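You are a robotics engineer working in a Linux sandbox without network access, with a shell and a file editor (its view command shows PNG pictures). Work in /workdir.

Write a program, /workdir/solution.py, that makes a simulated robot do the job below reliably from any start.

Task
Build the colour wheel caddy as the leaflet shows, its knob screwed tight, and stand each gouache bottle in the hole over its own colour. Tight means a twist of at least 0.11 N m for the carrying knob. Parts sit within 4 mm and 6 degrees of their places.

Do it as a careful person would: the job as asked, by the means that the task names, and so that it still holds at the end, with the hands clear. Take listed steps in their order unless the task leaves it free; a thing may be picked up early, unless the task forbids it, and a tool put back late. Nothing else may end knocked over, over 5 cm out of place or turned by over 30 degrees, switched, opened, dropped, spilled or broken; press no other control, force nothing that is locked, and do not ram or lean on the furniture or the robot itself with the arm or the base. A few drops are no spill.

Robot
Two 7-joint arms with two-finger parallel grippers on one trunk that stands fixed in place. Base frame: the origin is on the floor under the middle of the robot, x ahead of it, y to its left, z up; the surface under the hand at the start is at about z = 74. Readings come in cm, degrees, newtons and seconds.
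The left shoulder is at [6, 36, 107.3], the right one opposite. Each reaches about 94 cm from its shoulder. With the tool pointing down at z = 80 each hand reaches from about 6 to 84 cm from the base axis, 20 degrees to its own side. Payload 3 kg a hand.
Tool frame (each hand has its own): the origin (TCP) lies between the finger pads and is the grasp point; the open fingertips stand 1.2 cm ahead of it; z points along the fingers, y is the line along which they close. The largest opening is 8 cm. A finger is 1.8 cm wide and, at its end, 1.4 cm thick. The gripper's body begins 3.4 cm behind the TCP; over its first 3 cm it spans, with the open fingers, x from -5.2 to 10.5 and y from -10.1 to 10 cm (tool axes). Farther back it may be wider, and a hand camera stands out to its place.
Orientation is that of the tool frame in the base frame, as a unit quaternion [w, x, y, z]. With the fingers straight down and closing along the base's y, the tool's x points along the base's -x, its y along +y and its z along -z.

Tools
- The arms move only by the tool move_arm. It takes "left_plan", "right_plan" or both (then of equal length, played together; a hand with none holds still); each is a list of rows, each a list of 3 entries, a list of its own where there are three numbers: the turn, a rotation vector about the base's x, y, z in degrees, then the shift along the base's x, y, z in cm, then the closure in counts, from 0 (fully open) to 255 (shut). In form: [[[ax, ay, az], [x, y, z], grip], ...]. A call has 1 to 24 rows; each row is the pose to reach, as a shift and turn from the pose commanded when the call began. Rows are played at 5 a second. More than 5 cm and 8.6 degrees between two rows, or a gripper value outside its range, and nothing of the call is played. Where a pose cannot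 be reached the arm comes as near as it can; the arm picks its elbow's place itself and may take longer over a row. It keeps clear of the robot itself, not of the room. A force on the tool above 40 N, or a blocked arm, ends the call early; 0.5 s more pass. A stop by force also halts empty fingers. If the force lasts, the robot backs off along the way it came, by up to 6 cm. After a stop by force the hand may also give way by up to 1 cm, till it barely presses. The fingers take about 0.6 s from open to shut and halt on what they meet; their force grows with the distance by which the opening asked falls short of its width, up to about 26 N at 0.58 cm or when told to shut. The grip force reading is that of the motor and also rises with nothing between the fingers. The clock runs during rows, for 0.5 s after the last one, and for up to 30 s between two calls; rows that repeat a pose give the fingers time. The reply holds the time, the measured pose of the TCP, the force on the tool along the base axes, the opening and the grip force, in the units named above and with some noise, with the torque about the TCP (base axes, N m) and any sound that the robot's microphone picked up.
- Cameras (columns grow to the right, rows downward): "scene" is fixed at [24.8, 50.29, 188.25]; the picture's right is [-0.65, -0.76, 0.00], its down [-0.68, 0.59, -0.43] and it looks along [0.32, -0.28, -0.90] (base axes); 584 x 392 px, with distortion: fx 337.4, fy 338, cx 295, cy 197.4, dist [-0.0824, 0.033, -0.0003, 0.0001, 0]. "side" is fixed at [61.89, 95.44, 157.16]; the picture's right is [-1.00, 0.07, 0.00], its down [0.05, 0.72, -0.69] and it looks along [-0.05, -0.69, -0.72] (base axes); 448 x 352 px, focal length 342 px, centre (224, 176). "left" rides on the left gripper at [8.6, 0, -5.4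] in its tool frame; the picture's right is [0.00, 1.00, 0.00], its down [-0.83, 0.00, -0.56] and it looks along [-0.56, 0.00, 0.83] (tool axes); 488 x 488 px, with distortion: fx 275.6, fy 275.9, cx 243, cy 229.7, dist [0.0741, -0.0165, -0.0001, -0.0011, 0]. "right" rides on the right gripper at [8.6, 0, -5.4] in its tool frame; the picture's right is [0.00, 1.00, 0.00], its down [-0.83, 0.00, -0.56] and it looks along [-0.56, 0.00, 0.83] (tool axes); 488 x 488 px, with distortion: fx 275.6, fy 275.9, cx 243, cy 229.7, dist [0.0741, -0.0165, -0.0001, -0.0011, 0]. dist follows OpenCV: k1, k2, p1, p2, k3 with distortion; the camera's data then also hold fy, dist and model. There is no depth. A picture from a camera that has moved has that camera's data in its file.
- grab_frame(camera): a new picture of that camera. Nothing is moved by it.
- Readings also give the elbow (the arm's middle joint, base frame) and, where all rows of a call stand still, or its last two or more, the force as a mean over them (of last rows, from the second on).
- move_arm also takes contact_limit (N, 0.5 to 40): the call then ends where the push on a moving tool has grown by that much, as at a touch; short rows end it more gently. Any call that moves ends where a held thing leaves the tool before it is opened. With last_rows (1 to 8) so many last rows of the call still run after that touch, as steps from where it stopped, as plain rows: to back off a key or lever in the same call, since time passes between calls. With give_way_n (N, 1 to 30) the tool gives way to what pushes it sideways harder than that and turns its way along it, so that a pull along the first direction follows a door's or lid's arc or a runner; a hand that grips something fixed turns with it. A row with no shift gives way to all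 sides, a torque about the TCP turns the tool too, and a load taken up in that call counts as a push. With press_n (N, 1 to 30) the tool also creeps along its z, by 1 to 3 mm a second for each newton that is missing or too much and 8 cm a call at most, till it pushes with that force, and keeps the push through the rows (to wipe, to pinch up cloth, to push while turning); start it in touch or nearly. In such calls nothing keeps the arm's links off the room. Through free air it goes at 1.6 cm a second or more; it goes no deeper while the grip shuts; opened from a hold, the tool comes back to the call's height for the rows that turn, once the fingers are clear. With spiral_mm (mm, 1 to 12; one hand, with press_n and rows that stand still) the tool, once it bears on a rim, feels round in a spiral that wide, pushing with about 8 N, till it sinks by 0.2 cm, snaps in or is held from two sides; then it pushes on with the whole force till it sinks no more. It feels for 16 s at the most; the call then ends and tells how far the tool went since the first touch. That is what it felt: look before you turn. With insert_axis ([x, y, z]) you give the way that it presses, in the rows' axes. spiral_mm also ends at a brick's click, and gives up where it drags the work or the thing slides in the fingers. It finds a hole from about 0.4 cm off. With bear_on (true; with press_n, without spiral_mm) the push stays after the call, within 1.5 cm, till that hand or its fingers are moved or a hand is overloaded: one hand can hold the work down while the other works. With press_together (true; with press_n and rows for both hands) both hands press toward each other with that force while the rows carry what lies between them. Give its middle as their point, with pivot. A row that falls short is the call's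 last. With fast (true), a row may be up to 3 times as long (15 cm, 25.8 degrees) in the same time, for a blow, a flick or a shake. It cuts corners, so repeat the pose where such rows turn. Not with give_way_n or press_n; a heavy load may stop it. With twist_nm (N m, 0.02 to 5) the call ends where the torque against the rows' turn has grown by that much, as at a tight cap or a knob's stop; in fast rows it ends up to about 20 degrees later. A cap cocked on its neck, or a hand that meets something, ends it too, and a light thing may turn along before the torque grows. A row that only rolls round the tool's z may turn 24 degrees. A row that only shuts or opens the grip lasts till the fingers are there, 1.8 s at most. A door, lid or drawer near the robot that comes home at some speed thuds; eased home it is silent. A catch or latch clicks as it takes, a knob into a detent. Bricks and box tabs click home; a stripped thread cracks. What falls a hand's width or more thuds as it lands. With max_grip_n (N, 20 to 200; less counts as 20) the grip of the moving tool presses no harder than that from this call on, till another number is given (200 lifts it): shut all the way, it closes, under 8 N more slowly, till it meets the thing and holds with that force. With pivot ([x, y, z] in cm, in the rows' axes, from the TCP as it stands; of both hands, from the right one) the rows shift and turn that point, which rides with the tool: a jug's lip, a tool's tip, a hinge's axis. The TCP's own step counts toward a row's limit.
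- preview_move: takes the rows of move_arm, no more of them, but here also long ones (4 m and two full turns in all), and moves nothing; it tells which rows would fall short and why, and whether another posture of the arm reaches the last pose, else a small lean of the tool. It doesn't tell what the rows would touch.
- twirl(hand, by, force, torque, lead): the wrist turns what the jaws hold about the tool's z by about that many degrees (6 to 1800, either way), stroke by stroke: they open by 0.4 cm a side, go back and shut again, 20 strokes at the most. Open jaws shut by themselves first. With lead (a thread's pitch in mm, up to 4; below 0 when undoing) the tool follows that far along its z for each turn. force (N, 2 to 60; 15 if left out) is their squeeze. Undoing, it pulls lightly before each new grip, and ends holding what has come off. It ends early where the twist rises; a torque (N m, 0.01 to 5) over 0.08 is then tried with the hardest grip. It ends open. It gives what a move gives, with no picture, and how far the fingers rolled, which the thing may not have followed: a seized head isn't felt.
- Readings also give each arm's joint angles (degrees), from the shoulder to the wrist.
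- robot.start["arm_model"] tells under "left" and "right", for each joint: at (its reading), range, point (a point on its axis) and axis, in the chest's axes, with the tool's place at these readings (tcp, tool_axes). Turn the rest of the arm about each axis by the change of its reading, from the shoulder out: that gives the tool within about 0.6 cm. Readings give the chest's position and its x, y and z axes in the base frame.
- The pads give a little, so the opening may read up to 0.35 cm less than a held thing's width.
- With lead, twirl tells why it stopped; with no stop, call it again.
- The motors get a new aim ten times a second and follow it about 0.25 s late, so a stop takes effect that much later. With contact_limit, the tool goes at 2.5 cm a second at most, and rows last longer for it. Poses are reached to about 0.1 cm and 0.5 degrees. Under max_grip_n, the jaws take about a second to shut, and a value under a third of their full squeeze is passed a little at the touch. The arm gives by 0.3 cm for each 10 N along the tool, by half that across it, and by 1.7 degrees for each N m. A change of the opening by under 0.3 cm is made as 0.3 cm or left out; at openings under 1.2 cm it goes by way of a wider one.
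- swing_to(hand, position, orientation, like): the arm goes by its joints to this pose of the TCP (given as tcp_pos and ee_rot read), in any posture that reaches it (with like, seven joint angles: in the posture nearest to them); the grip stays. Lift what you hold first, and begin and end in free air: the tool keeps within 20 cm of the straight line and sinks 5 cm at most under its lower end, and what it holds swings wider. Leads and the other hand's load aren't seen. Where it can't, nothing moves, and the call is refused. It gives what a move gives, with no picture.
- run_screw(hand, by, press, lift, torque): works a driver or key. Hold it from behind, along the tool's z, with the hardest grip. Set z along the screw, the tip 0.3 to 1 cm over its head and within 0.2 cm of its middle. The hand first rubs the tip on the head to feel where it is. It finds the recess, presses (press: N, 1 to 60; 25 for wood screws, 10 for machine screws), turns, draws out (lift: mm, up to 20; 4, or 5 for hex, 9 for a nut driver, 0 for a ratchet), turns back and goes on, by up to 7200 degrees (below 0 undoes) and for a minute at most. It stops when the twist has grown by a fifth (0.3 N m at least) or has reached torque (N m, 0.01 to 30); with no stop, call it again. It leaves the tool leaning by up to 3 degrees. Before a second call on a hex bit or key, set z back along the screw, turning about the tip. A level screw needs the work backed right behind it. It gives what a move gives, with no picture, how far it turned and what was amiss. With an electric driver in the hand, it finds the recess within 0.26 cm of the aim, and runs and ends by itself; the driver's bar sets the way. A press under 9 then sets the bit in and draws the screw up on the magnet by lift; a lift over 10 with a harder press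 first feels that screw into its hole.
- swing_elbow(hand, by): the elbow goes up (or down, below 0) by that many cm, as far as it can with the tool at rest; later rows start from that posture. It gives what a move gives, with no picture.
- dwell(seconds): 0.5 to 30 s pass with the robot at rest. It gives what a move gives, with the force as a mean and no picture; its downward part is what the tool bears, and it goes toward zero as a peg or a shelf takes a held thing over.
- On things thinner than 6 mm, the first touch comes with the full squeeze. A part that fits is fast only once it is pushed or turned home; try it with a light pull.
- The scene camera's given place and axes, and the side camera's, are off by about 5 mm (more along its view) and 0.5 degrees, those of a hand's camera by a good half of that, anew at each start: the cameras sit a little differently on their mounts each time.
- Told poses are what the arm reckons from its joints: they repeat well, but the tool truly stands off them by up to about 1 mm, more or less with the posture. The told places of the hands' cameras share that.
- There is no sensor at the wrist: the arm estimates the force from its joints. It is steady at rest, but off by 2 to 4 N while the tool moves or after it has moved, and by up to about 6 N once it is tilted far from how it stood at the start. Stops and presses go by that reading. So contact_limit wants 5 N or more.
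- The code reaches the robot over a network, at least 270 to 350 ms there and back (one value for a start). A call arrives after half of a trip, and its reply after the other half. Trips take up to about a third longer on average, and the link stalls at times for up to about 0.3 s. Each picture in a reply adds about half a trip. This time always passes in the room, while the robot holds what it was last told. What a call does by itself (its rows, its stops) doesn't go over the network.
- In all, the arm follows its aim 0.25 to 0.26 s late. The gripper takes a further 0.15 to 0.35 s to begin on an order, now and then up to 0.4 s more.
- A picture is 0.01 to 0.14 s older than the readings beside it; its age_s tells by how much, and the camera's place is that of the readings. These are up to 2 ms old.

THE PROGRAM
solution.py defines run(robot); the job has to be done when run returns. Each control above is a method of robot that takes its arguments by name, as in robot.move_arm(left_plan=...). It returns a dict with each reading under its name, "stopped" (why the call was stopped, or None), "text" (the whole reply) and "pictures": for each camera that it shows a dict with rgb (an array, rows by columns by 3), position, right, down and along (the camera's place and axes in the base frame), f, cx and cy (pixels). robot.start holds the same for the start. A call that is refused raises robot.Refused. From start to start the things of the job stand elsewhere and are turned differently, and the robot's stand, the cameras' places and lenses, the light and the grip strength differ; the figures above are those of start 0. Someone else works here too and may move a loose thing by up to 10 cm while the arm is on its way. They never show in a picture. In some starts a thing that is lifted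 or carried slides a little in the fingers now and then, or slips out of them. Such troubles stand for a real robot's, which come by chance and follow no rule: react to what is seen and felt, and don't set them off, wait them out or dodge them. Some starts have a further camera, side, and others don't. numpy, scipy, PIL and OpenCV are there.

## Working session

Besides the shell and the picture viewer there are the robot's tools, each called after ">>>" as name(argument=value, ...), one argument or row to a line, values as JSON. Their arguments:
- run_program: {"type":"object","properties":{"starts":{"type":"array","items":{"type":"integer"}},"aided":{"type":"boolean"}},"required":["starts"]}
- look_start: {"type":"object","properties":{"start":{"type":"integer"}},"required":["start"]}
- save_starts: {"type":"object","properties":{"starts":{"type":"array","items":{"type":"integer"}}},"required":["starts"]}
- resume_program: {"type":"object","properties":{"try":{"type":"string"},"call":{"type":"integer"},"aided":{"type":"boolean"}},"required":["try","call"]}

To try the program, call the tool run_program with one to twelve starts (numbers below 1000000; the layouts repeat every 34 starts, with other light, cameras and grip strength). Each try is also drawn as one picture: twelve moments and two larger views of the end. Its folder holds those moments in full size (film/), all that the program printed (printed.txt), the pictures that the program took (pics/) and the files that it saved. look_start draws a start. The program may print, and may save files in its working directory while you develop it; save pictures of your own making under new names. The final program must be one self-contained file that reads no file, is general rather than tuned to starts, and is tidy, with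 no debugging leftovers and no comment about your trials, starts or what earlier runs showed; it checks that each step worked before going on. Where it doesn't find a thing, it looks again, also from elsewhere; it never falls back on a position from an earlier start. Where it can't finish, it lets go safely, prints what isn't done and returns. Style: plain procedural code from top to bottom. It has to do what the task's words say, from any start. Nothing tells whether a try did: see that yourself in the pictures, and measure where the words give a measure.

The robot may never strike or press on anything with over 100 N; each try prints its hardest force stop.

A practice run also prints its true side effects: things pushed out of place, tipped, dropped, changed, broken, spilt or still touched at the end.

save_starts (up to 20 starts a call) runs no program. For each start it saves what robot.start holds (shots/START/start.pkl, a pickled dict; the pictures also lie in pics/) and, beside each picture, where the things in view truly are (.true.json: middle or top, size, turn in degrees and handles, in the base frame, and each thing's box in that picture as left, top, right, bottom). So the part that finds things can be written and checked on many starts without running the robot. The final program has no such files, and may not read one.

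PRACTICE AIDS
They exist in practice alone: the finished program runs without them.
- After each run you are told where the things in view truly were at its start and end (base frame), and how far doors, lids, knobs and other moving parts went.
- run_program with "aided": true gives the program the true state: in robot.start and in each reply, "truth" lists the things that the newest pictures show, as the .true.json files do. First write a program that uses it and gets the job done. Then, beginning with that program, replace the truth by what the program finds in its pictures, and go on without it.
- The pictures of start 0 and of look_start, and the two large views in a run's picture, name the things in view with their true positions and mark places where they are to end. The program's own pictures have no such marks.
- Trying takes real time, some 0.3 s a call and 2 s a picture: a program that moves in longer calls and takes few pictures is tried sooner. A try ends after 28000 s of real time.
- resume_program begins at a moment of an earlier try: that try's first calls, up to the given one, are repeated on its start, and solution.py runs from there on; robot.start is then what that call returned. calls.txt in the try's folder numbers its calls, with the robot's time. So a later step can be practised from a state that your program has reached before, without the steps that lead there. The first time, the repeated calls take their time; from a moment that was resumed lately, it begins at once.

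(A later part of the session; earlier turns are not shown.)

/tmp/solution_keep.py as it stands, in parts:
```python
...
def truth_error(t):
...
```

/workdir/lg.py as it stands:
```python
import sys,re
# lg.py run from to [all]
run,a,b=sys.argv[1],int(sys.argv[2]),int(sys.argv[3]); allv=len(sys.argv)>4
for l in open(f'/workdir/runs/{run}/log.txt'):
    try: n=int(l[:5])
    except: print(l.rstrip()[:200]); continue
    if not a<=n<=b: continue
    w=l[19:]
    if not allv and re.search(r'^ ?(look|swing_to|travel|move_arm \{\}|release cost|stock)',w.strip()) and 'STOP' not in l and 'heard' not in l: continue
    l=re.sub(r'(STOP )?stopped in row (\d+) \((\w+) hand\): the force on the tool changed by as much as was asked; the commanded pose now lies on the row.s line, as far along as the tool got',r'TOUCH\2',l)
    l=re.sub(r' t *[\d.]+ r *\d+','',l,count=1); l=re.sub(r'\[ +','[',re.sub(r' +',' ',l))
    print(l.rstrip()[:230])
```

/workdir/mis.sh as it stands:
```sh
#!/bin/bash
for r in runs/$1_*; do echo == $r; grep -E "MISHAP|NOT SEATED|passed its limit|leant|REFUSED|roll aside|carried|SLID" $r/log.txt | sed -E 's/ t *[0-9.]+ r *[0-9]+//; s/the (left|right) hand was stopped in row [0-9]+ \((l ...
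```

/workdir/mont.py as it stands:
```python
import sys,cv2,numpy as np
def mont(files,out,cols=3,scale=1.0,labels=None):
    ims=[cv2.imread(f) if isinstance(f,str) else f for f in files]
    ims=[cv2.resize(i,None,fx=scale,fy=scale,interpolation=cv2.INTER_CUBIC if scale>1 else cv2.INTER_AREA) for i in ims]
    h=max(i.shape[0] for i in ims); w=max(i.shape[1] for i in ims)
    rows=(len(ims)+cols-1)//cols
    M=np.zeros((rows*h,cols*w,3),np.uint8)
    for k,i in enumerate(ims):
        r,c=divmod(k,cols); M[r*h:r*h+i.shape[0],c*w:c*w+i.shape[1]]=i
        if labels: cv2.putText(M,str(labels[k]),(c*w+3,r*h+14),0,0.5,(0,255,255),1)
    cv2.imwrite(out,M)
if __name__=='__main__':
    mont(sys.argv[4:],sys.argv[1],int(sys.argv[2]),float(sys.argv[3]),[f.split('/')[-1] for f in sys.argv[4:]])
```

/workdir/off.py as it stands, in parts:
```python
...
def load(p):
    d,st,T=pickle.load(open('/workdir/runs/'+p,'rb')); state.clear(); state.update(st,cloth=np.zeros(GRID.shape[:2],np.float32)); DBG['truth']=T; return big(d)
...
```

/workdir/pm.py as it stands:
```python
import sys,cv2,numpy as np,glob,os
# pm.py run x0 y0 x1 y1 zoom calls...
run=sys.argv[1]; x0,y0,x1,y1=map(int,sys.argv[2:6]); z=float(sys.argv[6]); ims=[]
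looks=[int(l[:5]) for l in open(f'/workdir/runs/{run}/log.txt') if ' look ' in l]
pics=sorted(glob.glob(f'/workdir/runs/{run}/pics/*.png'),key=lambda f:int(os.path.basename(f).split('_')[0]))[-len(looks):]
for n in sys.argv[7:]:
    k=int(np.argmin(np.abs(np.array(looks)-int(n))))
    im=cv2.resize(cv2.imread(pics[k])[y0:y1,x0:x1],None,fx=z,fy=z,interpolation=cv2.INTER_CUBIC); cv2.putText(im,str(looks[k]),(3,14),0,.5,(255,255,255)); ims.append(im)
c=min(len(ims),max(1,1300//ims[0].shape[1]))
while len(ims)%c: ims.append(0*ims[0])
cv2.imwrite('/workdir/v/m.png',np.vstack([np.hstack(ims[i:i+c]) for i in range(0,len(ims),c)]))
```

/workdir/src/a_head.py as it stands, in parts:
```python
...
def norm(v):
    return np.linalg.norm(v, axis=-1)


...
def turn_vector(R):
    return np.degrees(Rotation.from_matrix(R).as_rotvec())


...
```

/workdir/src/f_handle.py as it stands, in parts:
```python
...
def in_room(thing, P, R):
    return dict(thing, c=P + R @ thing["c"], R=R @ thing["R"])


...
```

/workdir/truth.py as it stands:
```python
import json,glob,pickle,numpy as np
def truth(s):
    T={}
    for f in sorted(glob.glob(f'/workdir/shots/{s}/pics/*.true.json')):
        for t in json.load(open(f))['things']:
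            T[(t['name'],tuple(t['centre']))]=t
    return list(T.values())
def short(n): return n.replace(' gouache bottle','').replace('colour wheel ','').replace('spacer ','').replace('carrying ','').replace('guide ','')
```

>>> run_program(
  starts=[29,113,33,43,65,54,38,46,53,96,50,34],
  aided=true,
)

```text
start 29: the program ran to its end; ended at 1435 s after 742 calls; force stops 0; side effects: none; picture: runs/032_start29/film.png
truly, at the start (base frame, cm): colour wheel base middle [66.9, 6.0, 79.8], turned -96.0 degrees; spacer pillar middle [53.2, 45.7, 77.2], turned 43.0 degrees; spacer pillar middle [46.3, 30.7, 77.2], turned 173.0 degrees; spacer pillar middle [49.9, 31.3, 77.2], turned -98.0 degrees; spacer pillar middle [60.0, 20.4, 77.8], turned 126.0 degrees; guide plate middle [73.1, 43.1, 76.1], turned -81.0 degrees; red gouache bottle middle [61.0, -32.6, 80.0], turned 73.0 degrees; orange gouache bottle middle [75.5, -13.9, 80.0], turned -170.0 degrees; yellow gouache bottle middle [63.3, -38.6, 76.0], turned -16.0 degrees; green gouache bottle middle [75.0, -33.5, 80.0], turned -180.0 degrees; teal gouache bottle middle [62.1, -12.5, 80.0], turned -96.0 degrees; blue gouache bottle middle [80.3, -0.7, 80.0], turned -62.0 degrees; purple gouache bottle middle [80.3, -21.1, 80.0], turned -136.0 degrees; pink gouache bottle middle [63.6, -19.7, 80.0], turned 36.0 degrees; carrying knob middle [48.9, -18.8, 76.5], turned 173.0 degrees; caddy project board middle [68.9, 5.8, 75.3], turned -96.0 degrees
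truly, at the end (base frame, cm): colour wheel base middle [66.9, 6.0, 79.8], turned -94.0 degrees; spacer pillar middle [69.5, 8.1, 79.2], turned 69.0 degrees; spacer pillar middle [69.1, 3.4, 79.2], turned 120.0 degrees; spacer pillar middle [64.7, 8.5, 79.2], turned 73.0 degrees; spacer pillar middle [64.4, 3.7, 79.2], turned 42.0 degrees; guide plate middle [67.0, 5.9, 82.3], turned -94.0 degrees; red gouache bottle middle [73.6, 5.4, 81.3], turned -19.0 degrees; orange gouache bottle middle [72.0, 10.3, 81.3], turned 81.0 degrees; yellow gouache bottle middle [67.5, 12.7, 81.3], turned 118.0 degrees; green gouache bottle middle [62.5, 11.1, 81.3], turned -123.0 degrees; teal gouache bottle middle [60.2, 6.4, 81.3], turned -146.0 degrees; blue gouache bottle middle [61.8, 1.5, 81.3], turned 45.0 degrees; purple gouache bottle middle [66.4, -0.8, 81.3], turned -82.0 degrees; pink gouache bottle middle [71.3, 0.8, 81.3], turned 151.0 degrees; carrying knob middle [66.9, 6.0, 86.6], turned 85.0 degrees
The caddy is built and filled.
built 14 calls 742 real 2050

start 113: the program ran to its end; ended at 1313 s after 735 calls; force stops 0; side effects: none; picture: runs/032_start113/film.png
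truly, at the start (base frame, cm): colour wheel base middle [64.3, 1.8, 79.4], turned -180.0 degrees; spacer pillar middle [40.5, 38.0, 76.8], turned 36.0 degrees; spacer pillar middle [47.3, 17.2, 76.8], turned 137.0 degrees; spacer pillar middle [55.9, 40.9, 74.8], turned 10.0 degrees; spacer pillar middle [44.7, 1.7, 76.8], turned 4.0 degrees; guide plate middle [70.3, 32.1, 75.7], turned 176.0 degrees; red gouache bottle middle [71.7, -47.4, 76.3], turned -9.0 degrees; orange gouache bottle middle [78.3, 9.1, 79.6], turned 69.0 degrees; yellow gouache bottle middle [63.5, -28.4, 79.6], turned -86.0 degrees; green gouache bottle middle [76.9, -40.6, 79.6], turned -95.0 degrees; teal gouache bottle middle [71.7, -35.7, 79.6], turned -127.0 degrees; blue gouache bottle middle [76.8, -22.3, 79.6], turned 124.0 degrees; purple gouache bottle middle [85.6, -32.6, 79.6], turned -149.0 degrees; pink gouache bottle middle [76.0, -27.7, 79.6], turned -8.0 degrees; carrying knob middle [47.9, -21.4, 75.6], turned 93.0 degrees; painted t-shirt middle [75.7, -55.1, 76.9], its own corners (two of the hem, then the upper outer ends) [[74.9, -47.2, 74.2], [75.8, -54.5, 74.1], [66.4, -60.6, 74.1], [83.1, -48.9, 74.1]], the middle of its top edge [74.2, -63.5, 74.5], 20% lying open
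truly, at the end (base frame, cm): colour wheel base middle [64.3, 1.9, 79.4], turned -179.0 degrees; spacer pillar middle [61.9, 4.3, 78.8], turned 158.0 degrees; spacer pillar middle [66.8, -0.5, 78.8], turned 103.0 degrees; spacer pillar middle [61.9, -0.5, 78.8], turned -27.0 degrees; spacer pillar middle [66.7, 4.3, 78.8], turned 90.0 degrees; guide plate middle [64.3, 1.9, 81.9], turned 91.0 degrees; red gouache bottle middle [64.5, -4.9, 80.9], turned 163.0 degrees; orange gouache bottle middle [69.2, -2.9, 80.9], turned 100.0 degrees; yellow gouache bottle middle [71.1, 2.0, 80.9], turned 36.0 degrees; green gouache bottle middle [69.0, 6.8, 80.9], turned -48.0 degrees; teal gouache bottle middle [64.2, 8.8, 80.9], turned -16.0 degrees; blue gouache bottle middle [59.5, 6.7, 80.9], turned 154.0 degrees; purple gouache bottle middle [57.5, 1.8, 80.9], turned -144.0 degrees; pink gouache bottle middle [59.6, -3.0, 80.9], turned 12.0 degrees; carrying knob middle [64.3, 1.9, 86.2], turned -161.0 degrees
The caddy is built and filled.
built 14 calls 735 real 2104

start 33: the program ran to its end; ended at 1607 s after 837 calls; force stops 0; side effects: none; picture: runs/032_start33/film.png
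truly, at the start (base frame, cm): colour wheel base middle [79.6, 9.8, 79.6], turned 94.0 degrees; spacer pillar middle [57.0, 43.9, 77.2], turned 35.0 degrees; spacer pillar middle [56.1, 29.7, 77.2], turned 0.0 degrees; spacer pillar middle [57.2, 24.2, 77.2], turned -115.0 degrees; spacer pillar middle [49.9, -5.1, 77.2], turned 165.0 degrees; guide plate middle [77.9, 39.9, 76.1], turned 36.0 degrees; red gouache bottle middle [92.8, -27.6, 76.0], turned -94.0 degrees; orange gouache bottle middle [77.4, -10.4, 79.8], turned -175.0 degrees; yellow gouache bottle middle [68.6, -27.1, 79.8], turned -137.0 degrees; green gouache bottle middle [79.8, -22.5, 79.8], turned 15.0 degrees; teal gouache bottle middle [73.4, -20.8, 79.8], turned -50.0 degrees; blue gouache bottle middle [71.5, -12.7, 79.8], turned 22.0 degrees; purple gouache bottle middle [86.2, -20.2, 79.8], turned -40.0 degrees; pink gouache bottle middle [76.7, -33.2, 79.8], turned 123.0 degrees; carrying knob middle [62.1, -17.3, 76.6], turned 44.0 degrees; caddy project board middle [73.0, 3.3, 75.4], turned -92.0 degrees
truly, at the end (base frame, cm): colour wheel base middle [79.7, 9.9, 79.6], turned 94.0 degrees; spacer pillar middle [81.8, 12.3, 79.0], turned -76.0 degrees; spacer pillar middle [77.3, 11.9, 79.0], turned 10.0 degrees; spacer pillar middle [82.1, 7.8, 79.0], turned -161.0 degrees; spacer pillar middle [77.6, 7.4, 79.0], turned 114.0 degrees; guide plate middle [79.8, 9.8, 81.9], turned 4.0 degrees; red gouache bottle middle [73.4, 9.4, 81.0], turned -100.0 degrees; orange gouache bottle middle [75.5, 5.0, 81.0], turned -96.0 degrees; yellow gouache bottle middle [80.2, 3.5, 81.0], turned -104.0 degrees; green gouache bottle middle [84.6, 5.7, 81.0], turned -22.0 degrees; teal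 gouache bottle middle [86.1, 10.3, 81.0], turned 44.0 degrees; blue gouache bottle middle [83.9, 14.6, 81.0], turned -109.0 degrees; purple gouache bottle middle [79.2, 16.2, 81.0], turned -21.0 degrees; pink gouache bottle middle [75.0, 14.0, 81.0], turned 128.0 degrees; carrying knob middle [79.7, 9.9, 85.9], turned 39.0 degrees
The caddy is built and filled.
built 14 calls 837 real 1968

start 43: the program ran to its end; ended at 1552 s after 785 calls; force stops 0; side effects: none; picture: runs/032_start43/film.png
truly, at the start (base frame, cm): colour wheel base middle [68.5, 6.3, 79.8], turned -117.0 degrees; spacer pillar middle [58.2, 46.8, 77.3], turned -1.0 degrees; spacer pillar middle [68.7, 46.2, 75.3], turned 174.0 degrees; spacer pillar middle [65.3, 31.0, 77.9], turned -120.0 degrees; spacer pillar middle [48.0, -4.3, 77.3], turned 64.0 degrees; guide plate middle [76.3, 29.3, 76.2], turned -97.0 degrees; red gouache bottle middle [62.7, -30.8, 80.0], turned 104.0 degrees; orange gouache bottle middle [85.4, -3.9, 80.0], turned 29.0 degrees; yellow gouache bottle middle [69.7, -30.1, 80.0], turned -30.0 degrees; green gouache bottle middle [89.8, -32.6, 76.1], turned -96.0 degrees; teal gouache bottle middle [63.4, -13.1, 80.0], turned -97.0 degrees; blue gouache bottle middle [81.8, -18.8, 80.0], turned -24.0 degrees; purple gouache bottle middle [64.1, -22.8, 80.0], turned 78.0 degrees; pink gouache bottle middle [71.2, -20.3, 80.0], turned 36.0 degrees; carrying knob middle [57.6, -15.4, 76.7], turned -83.0 degrees; caddy project board middle [70.4, 4.4, 75.5], turned -97.0 degrees
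truly, at the end (base frame, cm): colour wheel base middle [68.5, 6.3, 79.8], turned -117.0 degrees; spacer pillar middle [65.4, 5.3, 79.2], turned 147.0 degrees; spacer pillar middle [67.5, 9.4, 79.2], turned -131.0 degrees; spacer pillar middle [71.6, 7.3, 79.2], turned 133.0 degrees; spacer pillar middle [69.5, 3.2, 79.2], turned 17.0 degrees; guide plate middle [68.6, 6.3, 82.2], turned -117.0 degrees; red gouache bottle middle [74.4, 3.3, 81.2], turned -163.0 degrees; orange gouache bottle middle [74.8, 8.3, 81.2], turned -109.0 degrees; yellow gouache bottle middle [71.5, 12.2, 81.2], turned 65.0 degrees; green gouache bottle middle [66.5, 12.5, 81.2], turned -76.0 degrees; teal gouache bottle middle [62.7, 9.3, 81.2], turned -139.0 degrees; blue gouache bottle middle [62.3, 4.2, 81.2], turned -6.0 degrees; purple gouache bottle middle [65.6, 0.5, 81.2], turned 81.0 degrees; pink gouache bottle middle [70.5, 0.1, 81.2], turned 115.0 degrees; carrying knob middle [68.5, 6.3, 86.3], turned -37.0 degrees
The caddy is built and filled.
built 14 calls 785 real 2084

start 65: the program ran to its end; ended at 1440 s after 740 calls; force stops 0; side effects: none; picture: runs/032_start65/film.png
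truly, at the start (base frame, cm): colour wheel base middle [67.3, 3.7, 80.3], turned -95.0 degrees; spacer pillar middle [56.2, 38.7, 78.3], turned -169.0 degrees; spacer pillar middle [47.2, 24.4, 77.7], turned 44.0 degrees; spacer pillar middle [52.1, 29.5, 75.7], turned -93.0 degrees; spacer pillar middle [52.4, 20.9, 77.7], turned -45.0 degrees; guide plate middle [75.3, 39.4, 76.6], turned -90.0 degrees; red gouache bottle middle [71.6, -29.4, 80.4], turned -89.0 degrees; orange gouache bottle middle [81.3, -11.8, 80.4], turned -110.0 degrees; yellow gouache bottle middle [80.8, -36.1, 80.4], turned 9.0 degrees; green gouache bottle middle [80.6, -28.7, 80.4], turned -126.0 degrees; teal gouache bottle middle [67.7, -20.4, 80.4], turned -47.0 degrees; blue gouache bottle middle [82.8, -5.2, 80.4], turned -103.0 degrees; purple gouache bottle middle [62.3, -33.4, 80.4], turned 3.0 degrees; pink gouache bottle middle [58.2, -40.5, 76.6], turned 170.0 degrees; carrying knob middle [39.8, -11.1, 76.6], turned 122.0 degrees; caddy project board middle [69.2, 3.6, 75.9], turned -95.0 degrees
truly, at the end (base frame, cm): colour wheel base middle [67.3, 3.9, 80.3], turned -96.0 degrees; spacer pillar middle [65.2, 6.4, 79.7], turned -170.0 degrees; spacer pillar middle [64.7, 1.8, 79.6], turned -128.0 degrees; spacer pillar middle [69.9, 6.0, 79.7], turned -27.0 degrees; spacer pillar middle [69.3, 1.3, 79.7], turned -110.0 degrees; guide plate middle [67.3, 3.8, 82.7], turned 174.0 degrees; red gouache bottle middle [73.8, 3.1, 81.7], turned -96.0 degrees; orange gouache bottle middle [72.4, 8.0, 81.7], turned 142.0 degrees; yellow gouache bottle middle [67.9, 10.5, 81.7], turned -42.0 degrees; green gouache bottle middle [63.1, 9.0, 81.7], turned -14.0 degrees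; teal gouache bottle middle [60.7, 4.6, 81.7], turned -24.0 degrees; blue gouache bottle middle [62.2, -0.3, 81.7], turned -63.0 degrees; purple gouache bottle middle [66.6, -2.7, 81.7], turned 132.0 degrees; pink gouache bottle middle [71.5, -1.3, 81.7], turned -142.0 degrees; carrying knob middle [67.3, 3.9, 86.9], turned 94.0 degrees
The caddy is built and filled.
built 14 calls 740 real 1873

start 54: the program ran to its end; ended at 1277 s after 698 calls; force stops 0; side effects: none; picture: runs/032_start54/film.png
truly, at the start (base frame, cm): colour wheel base middle [70.3, 18.3, 78.8], turned -84.0 degrees; spacer pillar middle [55.2, 55.5, 76.4], turned -106.0 degrees; spacer pillar middle [51.4, 45.6, 76.4], turned 69.0 degrees; spacer pillar middle [56.1, 37.3, 77.0], turned 96.0 degrees; spacer pillar middle [55.1, 5.0, 74.5], turned -79.0 degrees; guide plate middle [74.6, 54.6, 75.4], turned 42.0 degrees; red gouache bottle middle [79.3, -5.2, 79.0], turned -27.0 degrees; orange gouache bottle middle [84.9, 24.3, 79.0], turned 18.0 degrees; yellow gouache bottle middle [71.3, -13.5, 79.0], turned -111.0 degrees; green gouache bottle middle [89.8, -18.7, 78.5], turned -43.0 degrees; teal gouache bottle middle [69.5, 0.5, 79.0], turned -84.0 degrees; blue gouache bottle middle [81.0, 0.9, 79.0], turned -153.0 degrees; purple gouache bottle middle [80.4, -20.2, 78.5], turned -50.0 degrees; pink gouache bottle middle [88.7, -5.5, 79.0], turned -150.0 degrees; carrying knob middle [68.3, -6.0, 75.9], turned 164.0 degrees; caddy project board middle [72.2, 18.5, 74.7], turned -84.0 degrees
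truly, at the end (base frame, cm): colour wheel base middle [70.6, 18.5, 78.8], turned -81.0 degrees; spacer pillar middle [73.1, 16.6, 78.3], turned -157.0 degrees; spacer pillar middle [68.7, 15.9, 78.3], turned -8.0 degrees; spacer pillar middle [68.0, 20.3, 78.3], turned -110.0 degrees; spacer pillar middle [72.4, 21.0, 78.3], turned -37.0 degrees; guide plate middle [70.5, 18.5, 81.1], turned 9.0 degrees; red gouache bottle middle [76.8, 19.5, 80.2], turned -138.0 degrees; orange gouache bottle middle [74.3, 23.6, 80.2], turned -79.0 degrees; yellow gouache bottle middle [69.6, 24.7, 80.2], turned -103.0 degrees; green gouache bottle middle [65.4, 22.2, 80.2], turned -44.0 degrees; teal gouache bottle middle [64.3, 17.5, 80.2], turned -61.0 degrees; blue gouache bottle middle [66.8, 13.4, 80.2], turned -84.0 degrees; purple gouache bottle middle [71.5, 12.2, 80.2], turned 19.0 degrees; pink gouache bottle middle [75.7, 14.7, 80.2], turned 38.0 degrees; carrying knob middle [70.6, 18.5, 85.2], turned -161.0 degrees
The caddy is built and filled.
built 14 calls 698 real 1806

start 38: the program ran to its end; ended at 1767 s after 943 calls; force stops 0; side effects: none; picture: runs/032_start38/film.png
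truly, at the start (base frame, cm): colour wheel base middle [71.2, -0.2, 79.1], turned -96.0 degrees; spacer pillar middle [61.3, 34.4, 77.2], turned 52.0 degrees; spacer pillar middle [53.0, 20.2, 76.7], turned -49.0 degrees; spacer pillar middle [57.4, 19.3, 76.7], turned -127.0 degrees; spacer pillar middle [56.1, 6.0, 76.7], turned 89.0 degrees; guide plate middle [78.0, 25.9, 75.6], turned 71.0 degrees; red gouache bottle middle [75.9, -44.4, 76.0], turned 11.0 degrees; orange gouache bottle middle [82.8, -16.0, 79.3], turned 41.0 degrees; yellow gouache bottle middle [76.6, -27.0, 79.3], turned -179.0 degrees; green gouache bottle middle [67.1, -34.9, 79.3], turned -46.0 degrees; teal gouache bottle middle [66.6, -17.7, 79.3], turned -96.0 degrees; blue gouache bottle middle [75.4, -18.2, 79.3], turned -105.0 degrees; purple gouache bottle middle [93.1, -32.1, 75.5], turned -95.0 degrees; pink gouache bottle middle [71.7, -26.0, 79.3], turned -108.0 degrees; carrying knob middle [58.2, -25.1, 76.1], turned 111.0 degrees; painted t-shirt middle [73.1, -54.6, 77.0], its own corners (two of the hem, then the upper outer ends) [[73.2, -46.8, 74.1], [73.2, -54.3, 74.2], [62.7, -58.4, 74.1], [81.2, -49.8, 74.1]], the middle of its top edge [69.9, -62.6, 74.5], 20% lying open
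truly, at the end (base frame, cm): colour wheel base middle [69.3, 0.8, 79.1], turned -94.0 degrees; spacer pillar middle [71.4, -1.6, 78.5], turned -17.0 degrees; spacer pillar middle [67.2, 3.2, 78.5], turned -38.0 degrees; spacer pillar middle [71.7, 2.9, 78.5], turned 123.0 degrees; spacer pillar middle [66.9, -1.3, 78.5], turned 6.0 degrees; guide plate middle [69.3, 0.8, 81.4], turned -3.0 degrees; red gouache bottle middle [75.7, 0.4, 80.5], turned -26.0 degrees; orange gouache bottle middle [74.2, 5.0, 80.5], turned 67.0 degrees; yellow gouache bottle middle [69.7, 7.2, 80.5], turned -77.0 degrees; green gouache bottle middle [65.1, 5.6, 80.5], turned 115.0 degrees; teal gouache bottle middle [63.0, 1.2, 80.5], turned -85.0 degrees; blue gouache bottle middle [64.5, -3.5, 80.5], turned -103.0 degrees; purple gouache bottle middle [68.9, -5.6, 80.5], turned 62.0 degrees; pink gouache bottle middle [73.6, -4.0, 80.5], turned -51.0 degrees; carrying knob middle [69.4, 0.8, 85.5], turned -92.0 degrees
The caddy is built and filled.
built 14 calls 943 real 2337

start 46: the program ran to its end; ended at 1462 s after 772 calls; force stops 0; side effects: none; picture: runs/032_start46/film.png
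truly, at the start (base frame, cm): colour wheel base middle [70.6, 14.7, 80.0], turned -175.0 degrees; spacer pillar middle [54.5, 51.7, 77.6], turned 54.0 degrees; spacer pillar middle [39.9, 32.4, 77.6], turned 103.0 degrees; spacer pillar middle [39.9, 40.2, 77.6], turned 80.0 degrees; spacer pillar middle [47.7, 12.8, 77.6], turned 137.0 degrees; guide plate middle [67.6, 40.7, 76.5], turned 89.0 degrees; red gouache bottle middle [74.7, -27.2, 79.6], turned 38.0 degrees; orange gouache bottle middle [75.1, -3.5, 80.2], turned 128.0 degrees; yellow gouache bottle middle [74.7, -21.0, 80.2], turned 164.0 degrees; green gouache bottle middle [65.8, -18.6, 80.2], turned -117.0 degrees; teal gouache bottle middle [81.8, -16.2, 80.2], turned 175.0 degrees; blue gouache bottle middle [62.6, -3.7, 80.2], turned -144.0 degrees; purple gouache bottle middle [62.0, -32.0, 76.4], turned -177.0 degrees; pink gouache bottle middle [88.5, -17.7, 79.6], turned -28.0 degrees; carrying knob middle [55.1, -10.4, 77.0], turned 56.0 degrees; caddy project board middle [65.6, 12.8, 75.8], turned -89.0 degrees
truly, at the end (base frame, cm): colour wheel base middle [67.9, 14.5, 80.0], turned -175.0 degrees; spacer pillar middle [65.4, 16.6, 79.4], turned 34.0 degrees; spacer pillar middle [70.3, 12.5, 79.4], turned 38.0 degrees; spacer pillar middle [69.9, 17.0, 79.4], turned 95.0 degrees; spacer pillar middle [65.9, 12.1, 79.4], turned 61.0 degrees; guide plate middle [67.9, 14.5, 82.4], turned 5.0 degrees; red gouache bottle middle [68.5, 8.1, 81.4], turned 75.0 degrees; orange gouache bottle middle [72.9, 10.4, 81.4], turned -108.0 degrees; yellow gouache bottle middle [74.3, 15.1, 81.4], turned -160.0 degrees; green gouache bottle middle [72.0, 19.5, 81.4], turned 111.0 degrees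; teal gouache bottle middle [67.4, 20.9, 81.4], turned 145.0 degrees; blue gouache bottle middle [63.0, 18.6, 81.4], turned 12.0 degrees; purple gouache bottle middle [61.5, 14.0, 81.4], turned -131.0 degrees; pink gouache bottle middle [63.8, 9.7, 81.4], turned -23.0 degrees; carrying knob middle [67.9, 14.5, 86.5], turned -161.0 degrees
The caddy is built and filled.
built 14 calls 772 real 2038

start 53: the program ran to its end; ended at 1763 s after 912 calls; force stops 0; side effects: none; picture: runs/032_start53/film.png
truly, at the start (base frame, cm): colour wheel base middle [65.8, 22.5, 78.6], turned 92.0 degrees; spacer pillar middle [44.4, 45.1, 76.0], turned 55.0 degrees; spacer pillar middle [51.4, 33.8, 76.6], turned -26.0 degrees; spacer pillar middle [49.5, 42.6, 76.6], turned 119.0 degrees; spacer pillar middle [60.9, 1.0, 76.6], turned -24.0 degrees; guide plate middle [68.2, 51.6, 74.9], turned 20.0 degrees; red gouache bottle middle [92.5, -19.6, 74.8], turned 93.0 degrees; orange gouache bottle middle [80.8, 15.2, 78.8], turned -42.0 degrees; yellow gouache bottle middle [91.7, -10.9, 74.8], turned 92.0 degrees; green gouache bottle middle [79.8, -31.8, 75.3], turned -85.0 degrees; teal gouache bottle middle [69.0, -7.4, 78.8], turned 113.0 degrees; blue gouache bottle middle [79.5, 2.7, 78.8], turned 5.0 degrees; purple gouache bottle middle [78.6, -6.9, 78.8], turned -89.0 degrees; pink gouache bottle middle [65.3, -20.5, 78.8], turned -23.0 degrees; carrying knob middle [44.0, -7.5, 74.8], turned -16.0 degrees; caddy project board middle [67.5, 14.9, 74.1], turned -87.0 degrees
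truly, at the end (base frame, cm): colour wheel base middle [65.9, 22.5, 78.6], turned 92.0 degrees; spacer pillar middle [63.6, 20.0, 78.0], turned -53.0 degrees; spacer pillar middle [68.4, 20.2, 78.0], turned -45.0 degrees; spacer pillar middle [68.2, 25.0, 78.0], turned 127.0 degrees; spacer pillar middle [63.4, 24.7, 78.0], turned -17.0 degrees; guide plate middle [65.9, 22.5, 81.0], turned 2.0 degrees; red gouache bottle middle [59.1, 22.2, 80.1], turned 37.0 degrees; orange gouache bottle middle [61.3, 17.5, 80.1], turned 69.0 degrees; yellow gouache bottle middle [66.1, 15.7, 80.1], turned 156.0 degrees; green gouache bottle middle [70.9, 17.9, 80.1], turned 111.0 degrees; teal gouache bottle middle [72.7, 22.7, 80.1], turned -169.0 degrees; blue gouache bottle middle [70.5, 27.4, 80.1], turned -93.0 degrees; purple gouache bottle middle [65.7, 29.2, 80.1], turned -127.0 degrees; pink gouache bottle middle [61.0, 27.1, 80.1], turned -10.0 degrees; carrying knob middle [65.9, 22.5, 85.4], turned -75.0 degrees
The caddy is built and filled.
built 14 calls 912 real 2572

start 96: the program ran to its end; ended at 1411 s after 726 calls; force stops 0; side effects: none; picture: runs/032_start96/film.png
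truly, at the start (base frame, cm): colour wheel base middle [65.4, -4.9, 79.1], turned -95.0 degrees; spacer pillar middle [49.7, 37.0, 76.6], turned -99.0 degrees; spacer pillar middle [61.5, 36.6, 76.6], turned -32.0 degrees; spacer pillar middle [48.2, 18.6, 76.6], turned -155.0 degrees; spacer pillar middle [44.9, -17.2, 76.6], turned -29.0 degrees; guide plate middle [76.6, 25.0, 75.5], turned -6.0 degrees; red gouache bottle middle [64.9, -37.4, 79.3], turned 26.0 degrees; orange gouache bottle middle [69.4, -24.2, 79.3], turned -165.0 degrees; yellow gouache bottle middle [72.5, -35.2, 79.3], turned 62.0 degrees; green gouache bottle middle [61.7, -50.3, 75.4], turned -5.0 degrees; teal gouache bottle middle [61.2, -18.5, 79.3], turned 30.0 degrees; blue gouache bottle middle [82.2, -10.1, 79.3], turned 148.0 degrees; purple gouache bottle middle [80.9, -34.4, 79.3], turned -128.0 degrees; pink gouache bottle middle [64.9, -50.6, 76.1], turned 178.0 degrees; carrying knob middle [50.9, -28.9, 76.0], turned -79.0 degrees; caddy project board middle [67.4, -5.0, 74.7], turned -95.0 degrees
truly, at the end (base frame, cm): colour wheel base middle [65.8, -4.9, 79.1], turned -96.0 degrees; spacer pillar middle [63.2, -7.0, 78.5], turned 130.0 degrees; spacer pillar middle [68.4, -2.8, 78.5], turned 16.0 degrees; spacer pillar middle [67.9, -7.5, 78.5], turned -110.0 degrees; spacer pillar middle [63.7, -2.3, 78.5], turned 51.0 degrees; guide plate middle [65.8, -4.9, 81.5], turned -6.0 degrees; red gouache bottle middle [72.5, -5.6, 80.6], turned 156.0 degrees; orange gouache bottle middle [71.0, -0.6, 80.6], turned -125.0 degrees; yellow gouache bottle middle [66.5, 1.8, 80.6], turned 146.0 degrees; green gouache bottle middle [61.6, 0.3, 80.6], turned -119.0 degrees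; teal gouache bottle middle [59.1, -4.2, 80.6], turned 54.0 degrees; blue gouache bottle middle [60.6, -9.1, 80.6], turned -159.0 degrees; purple gouache bottle middle [65.1, -11.6, 80.6], turned 1.0 degrees; pink gouache bottle middle [65.8, -42.7, 75.9], turned 174.0 degrees; carrying knob middle [65.8, -4.9, 85.8], turned -10.0 degrees
Not done: pink
built 13 calls 726 real 2104

start 50: the program ran to its end; ended at 1654 s after 833 calls; force stops 0; side effects: none; picture: runs/032_start50/film.png
truly, at the start (base frame, cm): colour wheel base middle [77.1, -2.6, 78.2], turned -174.0 degrees; spacer pillar middle [62.6, 42.4, 75.8], turned -173.0 degrees; spacer pillar middle [64.2, 21.7, 76.4], turned 72.0 degrees; spacer pillar middle [56.5, 28.1, 75.8], turned 129.0 degrees; spacer pillar middle [57.1, 13.4, 76.4], turned 85.0 degrees; guide plate middle [77.6, 27.8, 74.8], turned -100.0 degrees; red gouache bottle middle [85.9, -24.5, 78.4], turned -156.0 degrees; orange gouache bottle middle [69.8, -19.4, 78.4], turned -63.0 degrees; yellow gouache bottle middle [80.2, -39.7, 77.9], turned 110.0 degrees; green gouache bottle middle [85.1, -29.7, 78.4], turned 65.0 degrees; teal gouache bottle middle [75.6, -25.7, 78.4], turned -119.0 degrees; blue gouache bottle middle [76.2, -19.6, 78.4], turned 24.0 degrees; purple gouache bottle middle [68.6, -32.5, 78.4], turned 83.0 degrees; pink gouache bottle middle [69.6, -26.6, 78.4], turned 134.0 degrees; carrying knob middle [56.9, -26.9, 75.3], turned -105.0 degrees; caddy project board middle [71.9, 1.4, 74.0], turned -92.0 degrees
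truly, at the end (base frame, cm): colour wheel base middle [77.0, -2.6, 78.2], turned -165.0 degrees; spacer pillar middle [74.2, -1.0, 77.7], turned 158.0 degrees; spacer pillar middle [79.7, -4.1, 77.7], turned 167.0 degrees; spacer pillar middle [75.4, -5.3, 77.7], turned 24.0 degrees; spacer pillar middle [78.6, 0.2, 77.7], turned 15.0 degrees; guide plate middle [77.0, -2.6, 80.5], turned -165.0 degrees; red gouache bottle middle [78.6, -8.7, 79.6], turned -142.0 degrees; orange gouache bottle middle [82.5, -5.7, 79.6], turned -11.0 degrees; yellow gouache bottle middle [83.1, -1.0, 79.6], turned 140.0 degrees; green gouache bottle middle [80.1, 3.0, 79.6], turned 35.0 degrees; teal gouache bottle middle [75.4, 3.6, 79.6], turned -118.0 degrees; blue gouache bottle middle [71.5, 0.6, 79.6], turned 54.0 degrees; purple gouache bottle middle [70.8, -4.2, 79.6], turned 97.0 degrees; pink gouache bottle middle [73.8, -8.1, 79.6], turned 118.0 degrees; carrying knob middle [77.0, -2.6, 84.6], turned 28.0 degrees
The caddy is built and filled.
built 14 calls 833 real 2394

start 34: the program ran to its end; ended at 1603 s after 859 calls; force stops 0; side effects: none; picture: runs/032_start34/film.png
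truly, at the start (base frame, cm): colour wheel base middle [62.1, 21.9, 79.4], turned 18.0 degrees; spacer pillar middle [35.8, 54.8, 76.8], turned 166.0 degrees; spacer pillar middle [41.1, 44.3, 76.8], turned -67.0 degrees; spacer pillar middle [32.6, 33.7, 76.8], turned 30.0 degrees; spacer pillar middle [44.1, 26.7, 74.8], turned 98.0 degrees; guide plate middle [66.3, 54.3, 75.7], turned -150.0 degrees; red gouache bottle middle [81.2, -5.7, 79.6], turned 145.0 degrees; orange gouache bottle middle [62.2, 5.6, 79.6], turned 154.0 degrees; yellow gouache bottle middle [65.2, -10.9, 79.6], turned 89.0 degrees; green gouache bottle middle [85.8, -18.5, 79.6], turned -27.0 degrees; teal gouache bottle middle [68.0, -28.1, 75.6], turned -175.0 degrees; blue gouache bottle middle [70.9, -0.8, 79.6], turned 101.0 degrees; purple gouache bottle middle [79.4, -11.9, 79.6], turned -36.0 degrees; pink gouache bottle middle [79.8, -26.4, 76.1], turned 15.0 degrees; carrying knob middle [59.3, -13.4, 76.2], turned 175.0 degrees; painted t-shirt middle [76.1, -34.2, 76.9], its own corners (two of the hem, then the upper outer ends) [[74.7, -26.2, 74.2], [76.3, -33.4, 74.1], [66.9, -40.1, 74.1], [83.1, -27.8, 74.1]], the middle of its top edge [74.7, -42.8, 74.5], 21% lying open
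truly, at the end (base frame, cm): colour wheel base middle [62.1, 21.9, 79.4], turned 23.0 degrees; spacer pillar middle [59.0, 23.2, 78.8], turned -81.0 degrees; spacer pillar middle [60.8, 18.8, 78.8], turned -175.0 degrees; spacer pillar middle [63.3, 25.1, 78.8], turned 56.0 degrees; spacer pillar middle [65.2, 20.6, 78.8], turned 39.0 degrees; guide plate middle [62.1, 21.9, 81.9], turned -157.0 degrees; red gouache bottle middle [59.5, 28.2, 80.9], turned 52.0 degrees; orange gouache bottle middle [55.9, 24.4, 80.9], turned 117.0 degrees; yellow gouache bottle middle [55.9, 19.3, 80.9], turned 138.0 degrees; green gouache bottle middle [59.5, 15.6, 80.9], turned 41.0 degrees; teal gouache bottle middle [64.7, 15.6, 80.9], turned 83.0 degrees; blue gouache bottle middle [68.4, 19.3, 80.9], turned 108.0 degrees; purple gouache bottle middle [68.4, 24.5, 80.9], turned -143.0 degrees; pink gouache bottle middle [64.7, 28.2, 80.9], turned 144.0 degrees; carrying knob middle [62.1, 21.9, 86.2], turned 63.0 degrees
The caddy is built and filled.
built 14 calls 859 real 2396
```

```bash
cd /workdir && ./mis.sh 032 120 | grep -v SLID; grep -E 'PLAN|pink' runs/032_start96/log.txt | sed -E 's/ t *[0-9.]+ r *[0-9]+//; s/ +/ /g' | cut -c1-200 | tail -22
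```

```text
== runs/032_start113
== runs/032_start29
== runs/032_start33
  86 carried [-4.91  2.95 -0.  ] [-4.9   3.04  0.1 ]
 700 MISHAP the left arm's swing was stopped (stopped (left hand): the held thing left the tool
 820 carried [ 4.72 -3.06 -0.  ] [ 4.78 -3.09  0.07]
== runs/032_start34
  89 MISHAP no clear way for the left hand
== runs/032_start38
  85 carried [-2.01  0.97 -0.  ] [-2.02  0.95  0.01]
 392 MISHAP a bottle nearby may have moved
 572 MISHAP the bottle is not where it was
 593 MISHAP the bottle is not where it was
 649 MISHAP the bottle is not where it was
 670 MISHAP the bottle is not where it was
== runs/032_start43
== runs/032_start46
  94 carried [-3.04  0.   -0.  ] [-2.98  0.05  0.03]
== runs/032_start50
  89 carried [-6. -2. -0.] [-6.05 -1.99  0.02]
 247 MISHAP the left arm's swing was stopped (stopped (left hand): the held thing left the tool
 343 MISHAP the held thing left the tool
 347 MISHAP the knob has slipped out of the fingers
 815 carried [5.65 1.91 0.  ] [5.52 2.03 0.06]
== runs/032_start53
== runs/032_start54
 455 REFUSED [  30.   54.    0.   59.   -7.   48. -161.] [ 9. 46.  0. 66. 18. 78. 57.] [29.0, 53.6, 1.9, 59.0, -8.9, 48.
 456 REFUSED [  30.   54.    0.   59.   -7.   48. -161.] [ 19.  50.   0.  62.   6.  63. -52.] [29.0, 53.6, 1.9, 59.0, -8
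== runs/032_start65
 481 REFUSED [  33.   55.    0.   56.  -24.   31. -145.] [12. 44.  0. 64. 39. 88. 64.] [31.1, 55.2, 3.6, 55.9, -28.6, 31
 482 REFUSED [  33.   55.    0.   56.  -24.   31. -145.] [ 23.  50.   0.  60.   8.  59. -41.] [31.1, 55.2, 3.6, 55.9, -2
 485 REFUSED [ 23.  50.   0.  60.   8.  59. -41.] [12. 44.  0. 64. 39. 88. 64.] [23.3, 49.9, -0.9, 59.7, 8.2, 59.8, -41.
== runs/032_start96
 415 MISHAP the held thing left the tool
 504 PLAN roll aside bottle green [ 61.83 -50.37  75.33] {'cost': (-8.782160392988585), 'hand': 'right', 'P': ([ 61.98, 
 720 MISHAP no way to set the bottle down as it is held
 720 MISHAP no clear way for the right hand
 720 MISHAP no clear way for the right hand
 720 MISHAP no clear way for the right hand
 720 MISHAP no clear way for the right hand
 720 MISHAP no clear way for the right hand
 720 MISHAP no clear way for the right hand
 720 MISHAP no clear way for the right hand
 720 MISHAP no clear way for the right hand
 430 stock bottle pink 334 [ 64.92 -50.58 76.01] tilt 81 score 0.70 TRUE[pink e[ 0.02 0.02 -0.09] tilt 80.8/81]
 430 PLAN bottle yellow [ 72.64 -35.22 79.29] tilt 0 right ((9.0, 20, 0, 1.8), (45)) cost 1.3 yellow [66.55 1.74 75.63] 0.0
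 432 follow bottle pink [ 64.92 -50.49 76.15] moved [0. 0.09 0.15] tilt 82.0 score 0.77 TRUE[pink e[0.02 0.11 0.05] tilt 82.0/81]
 460 PLAN bottle red [ 64.76 -37.57 79.31] tilt 0 right ((9.0, -20, 0, 1.8), (0)) cost 1.4 red [72.48 -5.61 75.68] 0.0
 463 follow bottle pink [ 64.87 -50.45 76.16] moved [-0.06 0.03 0.01] tilt 81.7 score 0.64 TRUE[pink e[-0.03 0.15 0.06] tilt 81.7/81]
 498 follow bottle pink [ 64.94 -50.6 75.96] moved [ 0.08 -0.14 -0.2 ] tilt 80.3 score 0.63 TRUE[pink e[ 0.04 0. -0.14] tilt 80.3/81]
 504 follow bottle pink [ 64.93 -50.58 75.96] moved [-0.01 0.01 0. ] tilt 80.2 score 0.63 TRUE[pink e[ 0.03 0.02 -0.14] tilt 80.2/81]
 504 PLAN roll aside bottle green [ 61.83 -50.37 75.33] {'cost': (-8.782160392988585), 'hand': 'right', 'P': ([ 61.98, -48.8 , 78.13]), 'shift': ([-3.98, 0.38, -0. ]), 'bite': (0.07621342529276376)} [
 520 follow bottle pink [ 64.93 -50.62 75.96] moved [-0. -0.04 -0. ] tilt 80.7 score 0.61 TRUE[pink e[ 0.03 -0.02 -0.04] tilt 80.7/82]
 520 PLAN bottle green [ 59.88 -50.1 75.33] tilt 90 right ((2.6, -90, 0.48, 0.5), (7)) cost 13.3 None [46.93 -0. 75.33] 90.0
 523 follow bottle pink [ 64.88 -50.45 76.14] moved [-0.04 0.18 0.17] tilt 82.1 score 0.78 TRUE[pink e[-0.02 0.15 0.14] tilt 82.1/82]
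 555 PLAN bottle green [42.11 0.04 75.33] tilt 90 right ((5.9, 75, 0.48, 2.0), (180)) cost 7.2 None [42. -6. 73.77] 0.0
 580 PLAN bottle green [42.06 -5.87 78.79] tilt 0 right ((9.0, 20, 0, 1.8), (45)) cost 1.5 green [61.62 0.29 75.63] 0.0
 612 PLAN bottle teal [ 61.29 -18.62 79.29] tilt 0 right ((9.0, -20, 0, 1.8), (15)) cost 1.2 teal [59.23 -4.23 75.68] 0.0
 643 PLAN bottle blue [ 82.31 -10.16 79.3 ] tilt 0 right ((9.0, -10, 0, 1.8), (30)) cost 1.5 blue [60.65 -9.09 75.66] 0.0
 674 PLAN bottle purple [ 81.23 -34.41 79.22] tilt 0 right ((9.0, -20, 0, 1.8), (0)) cost 1.4 purple [ 65.17 -11.52 75.62] 0.0
 705 PLAN bottle pink [ 64.88 -50.45 76.14] tilt 82 right ((1.3, -75, 0.48, 2.0), (0)) cost 10.6 None [37.07 0. 75.33] 90.0
 709 follow bottle pink [ 64.94 -50.37 76.21] moved [0.06 0.08 0.08] tilt 82.9 score 0.80 TRUE[pink e[0.04 0.23 0.21] tilt 82.9/82]
 711 follow bottle pink [ 64.93 -50.39 76.18] moved [-0.01 -0.02 -0.03] tilt 83.0 score 0.75 TRUE[pink e[0.03 0.21 0.18] tilt 83.0/82]
 713 at grip [-0.01 -0.01 -0.01] 0.72 TRUE[pink e[0.02 0.21 0.17] tilt 82.9/82] tcp err [ 0.01 -0.04 -0.07]
 720 hold bottle same 0.40 TRUE[pink e[0.01 0.24 0.48] tilt 82.7/86]
 720 hold bottle SLID 8.32 [3. 0.01 1.89] turn [-0.01 59.39 -0.02] score 0.94/0.66 gain 0.92/-0.45 TRUE[pink e[0.01 0.24 0.48] tilt 82.7/86]
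```

```bash
cd /workdir && python3 lg.py 032_start96 712 730 all | cut -c1-200 | grep -v 'MISHAP no clear\|CHECKP'; python3 pm.py 032_start96 0 0 488 488 0.8 711 713 715 720
```

```text
 712 move_arm {'contact_limit': 9} r [65.36, -46.77, 76.14] F [-0.3, 0.6, -0.4] w 3.67
 713 look right
 713 at grip [-0.01 -0.01 -0.01] 0.72 TRUE[pink e[0.02 0.21 0.17] tilt 82.9/82] tcp err [0.01 -0.04 -0.07]
 714 move_arm {} r [65.35, -46.77, 76.16] F [-0.44, 0.87, -0.37] w 2.92
 715 look right
 716 move_arm {} r [65.28, -46.77, 77.37] F [-0.4, -0.2, -1.1] w 2.92
 717 move_arm {} r [66.31, -38.77, 78.32] F [0.3, 0.1, -0.8] w 2.92
 718 move_arm {} r [66.29, -38.82, 80.35] F [-1.0, 0.4, -0.9] w 2.92
 719 move_arm {} r [66.24, -38.84, 84.36] F [-0.8, -0.5, -1.9] w 2.92
 720 look right
 720 hold bottle same 0.40 TRUE[pink e[0.01 0.24 0.48] tilt 82.7/86]
 720 hold bottle SLID 8.32 [3. 0.01 1.89] turn [-0.01 59.39 -0.02] score 0.94/0.66 gain 0.92/-0.45 TRUE[pink e[0.01 0.24 0.48] tilt 82.7/86]
 720 MISHAP no way to set the bottle down as it is held at call 720
 721 move_arm {'contact_limit': 6} r [66.29, -38.79, 76.72] F [-0.3, -0.8, 1.6] w 2.92 TOUCH19
 722 move_arm {} r [66.29, -38.79, 76.72] F [-0.27, -0.5, 1.58] w 3.91
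 723 move_arm {} r [66.28, -38.8, 79.18] F [0.8, 0.3, 0.0] w 3.91
 724 move_arm {} r [66.25, -38.84, 83.77] F [-0.9, -0.2, -1.7] w 3.91
 724 travel right [30. -38. 134.] level 13.5 detour 0 room 2.8 q [-5. -49. -0. 120. 0. 109. -5.]
 725 move_arm {} r [66.31, -38.76, 88.37] F [-0.6, 0.5, 0.1] w 3.91
 726 swing_to {'hand': 'right'}
```

View /workdir/v/m.png

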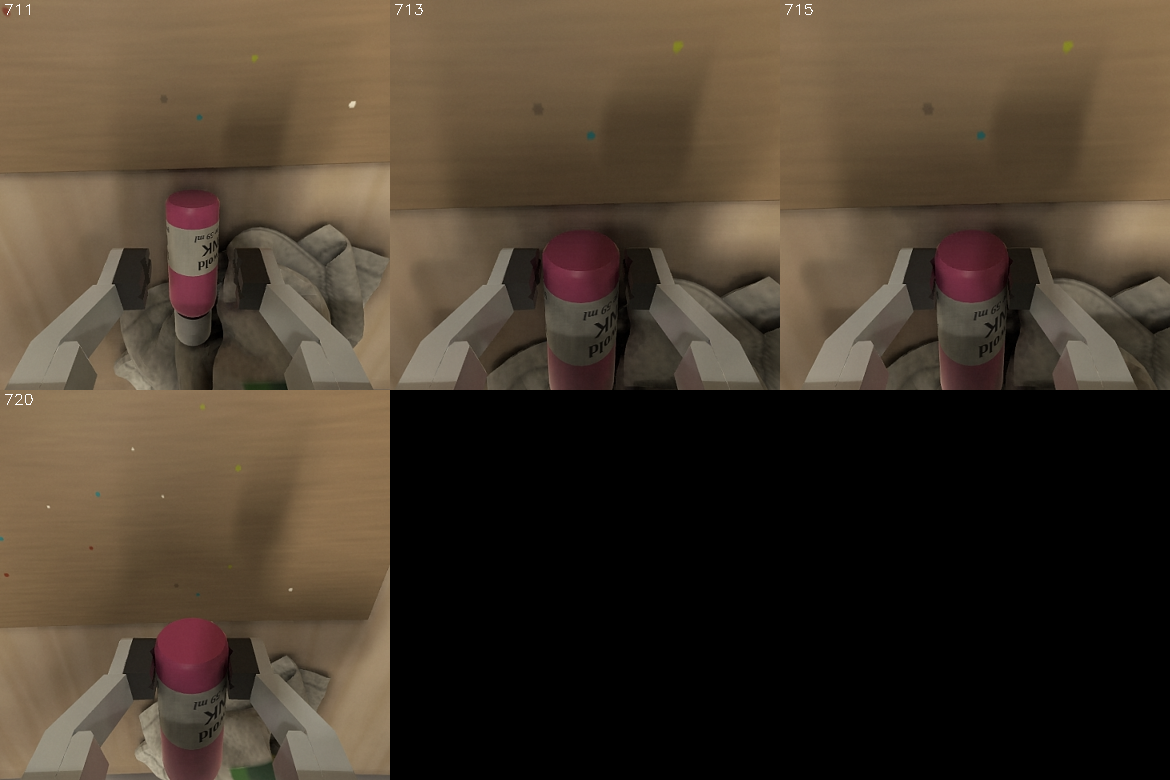

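```bash
cd /workdir && cat > t26.py <<'EOF'
from off import *
fs=sorted(glob.glob('runs/0[23]*/d_hold*.pkl')); print(len(fs))
for f in fs:
    d=load(f[5:])
    if len(d)!=5: continue
    view,held,before,found,old=d
    spin=found['R']@before['R'].T
    new=dict(held,c=found["c"] + spin @ (held["c"] - before["c"]), R=spin @ held["R"])
    e0,e1=truth_error(in_room(held,view['P'],view['R'])),truth_error(in_room(new,view['P'],view['R']))
    n=lambda e: norm(np.array([float(x) for x in e.split('e[')[1].split(']')[0].split()])) if e else -1
    print(f[5:18],f[-8:-4],held['kind'],'turn %.0f'%norm(turn_vector(spin)),'seen',before['seen'],found['seen'],'score %.2f %.2f'%(before['score'],found['score']),'err %.2f -> %.2f'%(n(e0),n(e1)),e1.split('tilt')[-1])
EOF
python3 t26.py
```

```text
62
025_start1/d_ 0223 plate turn 4 seen 133 140 score 0.92 0.86 err 0.39 -> 0.12  0.3/1]
025_start1/d_ 0325 knob turn 0 seen 47 47 score 0.49 0.65 err 0.92 -> 0.25  0.2/0]
025_start10/d 0151 pillar turn 0 seen 29 6 score 0.54 0.59 err 0.05 -> 2.38  0.4/1]
025_start10/d 0155 pillar turn 30 seen 6 5 score 0.59 0.80 err 2.38 -> 4.41  29.7/1]
025_start26/d 0232 plate turn 2 seen 166 172 score 0.92 0.92 err 0.55 -> 0.05  0.3/0]
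025_start26/d 0916 bottle turn 1 seen 100 107 score 0.72 0.74 err 0.60 -> 0.16  0.9/1]
025_start4/d_ 0629 bottle turn 3 seen 90 92 score 0.48 0.62 err 0.27 -> 0.18  88.5/90]
025_start8/d_ 0461 bottle turn 18 seen 34 19 score 0.56 0.81 err 0.61 -> 1.08  107.4/96]
025_start9/d_ 0103 pillar turn 2 seen 30 28 score 0.54 0.68 err 0.21 -> 0.17  2.3/0]
025_start9/d_ 0338 pillar turn 1 seen 44 44 score 0.64 0.68 err 0.18 -> 0.03  0.7/0]
026_start12/d 0736 bottle turn 2 seen 114 104 score 0.61 0.64 err 0.25 -> 0.34  1.9/0]
026_start33/d 0609 bottle turn 2 seen 37 38 score 0.68 0.68 err 0.24 -> 0.21  91.9/93]
026_start33/d 0636 bottle turn 28 seen 35 22 score 0.70 0.79 err 0.10 -> 1.83  118.1/93]
026_start8/d_ 0183 pillar turn 3 seen 23 32 score 0.76 0.79 err 1.10 -> 0.19  3.2/3]
026_start8/d_ 0352 knob turn 0 seen 31 13 score 0.41 0.58 err 0.23 -> 2.07  0.4/3]
026_start8/d_ 0396 knob turn 1 seen 23 26 score 0.33 0.56 err 0.36 -> 0.58  1.6/0]
026_start9/d_ 0328 bottle turn 0 seen 107 121 score 0.60 0.69 err 2.02 -> 0.09  0.4/0]
026_start9/d_ 0358 knob turn 2 seen 29 27 score 0.31 0.63 err 0.18 -> 0.37  2.2/2]
027_start21/d 0580 bottle turn 5 seen 87 89 score 0.70 0.74 err 0.31 -> 0.02  4.5/4]
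027_start21/d 0730 bottle turn 1 seen 108 123 score 0.59 0.69 err 2.07 -> 0.15  1.1/0]
027_start21/d 0807 bottle turn 3 seen 75 75 score 0.61 0.61 err 0.26 -> 0.07  93.2/95]
027_start21/d 0865 bottle turn 0 seen 90 110 score 0.71 0.72 err 1.63 -> 0.17  0.3/0]
028_start24/d 0222 plate turn 3 seen 168 176 score 0.89 0.91 err 0.55 -> 0.05  0.3/0]
028_start24/d 0547 bottle turn 5 seen 71 76 score 0.65 0.66 err 0.30 -> 0.13  95.2/95]
028_start24/d 0577 bottle turn 9 seen 90 100 score 0.69 0.67 err 0.05 -> 2.11  81.2/86]
028_start32/d 0097 pillar turn 1 seen 44 44 score 0.73 0.77 err 0.13 -> 0.10  0.5/1]
028_start32/d 0227 plate turn 2 seen 166 171 score 0.93 0.88 err 0.26 -> 0.11  0.5/0]
032_start50/d 0316 knob turn 1 seen 28 31 score 0.41 0.72 err 0.21 -> 0.46  0.8/3]
032_start50/d 0385 knob turn 1 seen 30 29 score 0.20 0.52 err 0.07 -> 0.35  0.4/0]
032_start50/d 0594 bottle turn 2 seen 107 109 score 0.64 0.64 err 0.39 -> 0.46  2.2/1]
032_start65/d 0196 pillar turn 0 seen 25 25 score 0.62 0.71 err 0.15 -> 0.10  0.3/1]
032_start96/d 0164 pillar turn 0 seen 22 25 score 0.72 0.70 err 0.16 -> 0.15  0.7/0]
032_start96/d 0720 bottle turn 59 seen 20 49 score 0.66 0.94 err 0.54 -> 3.54  142.1/86]
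```

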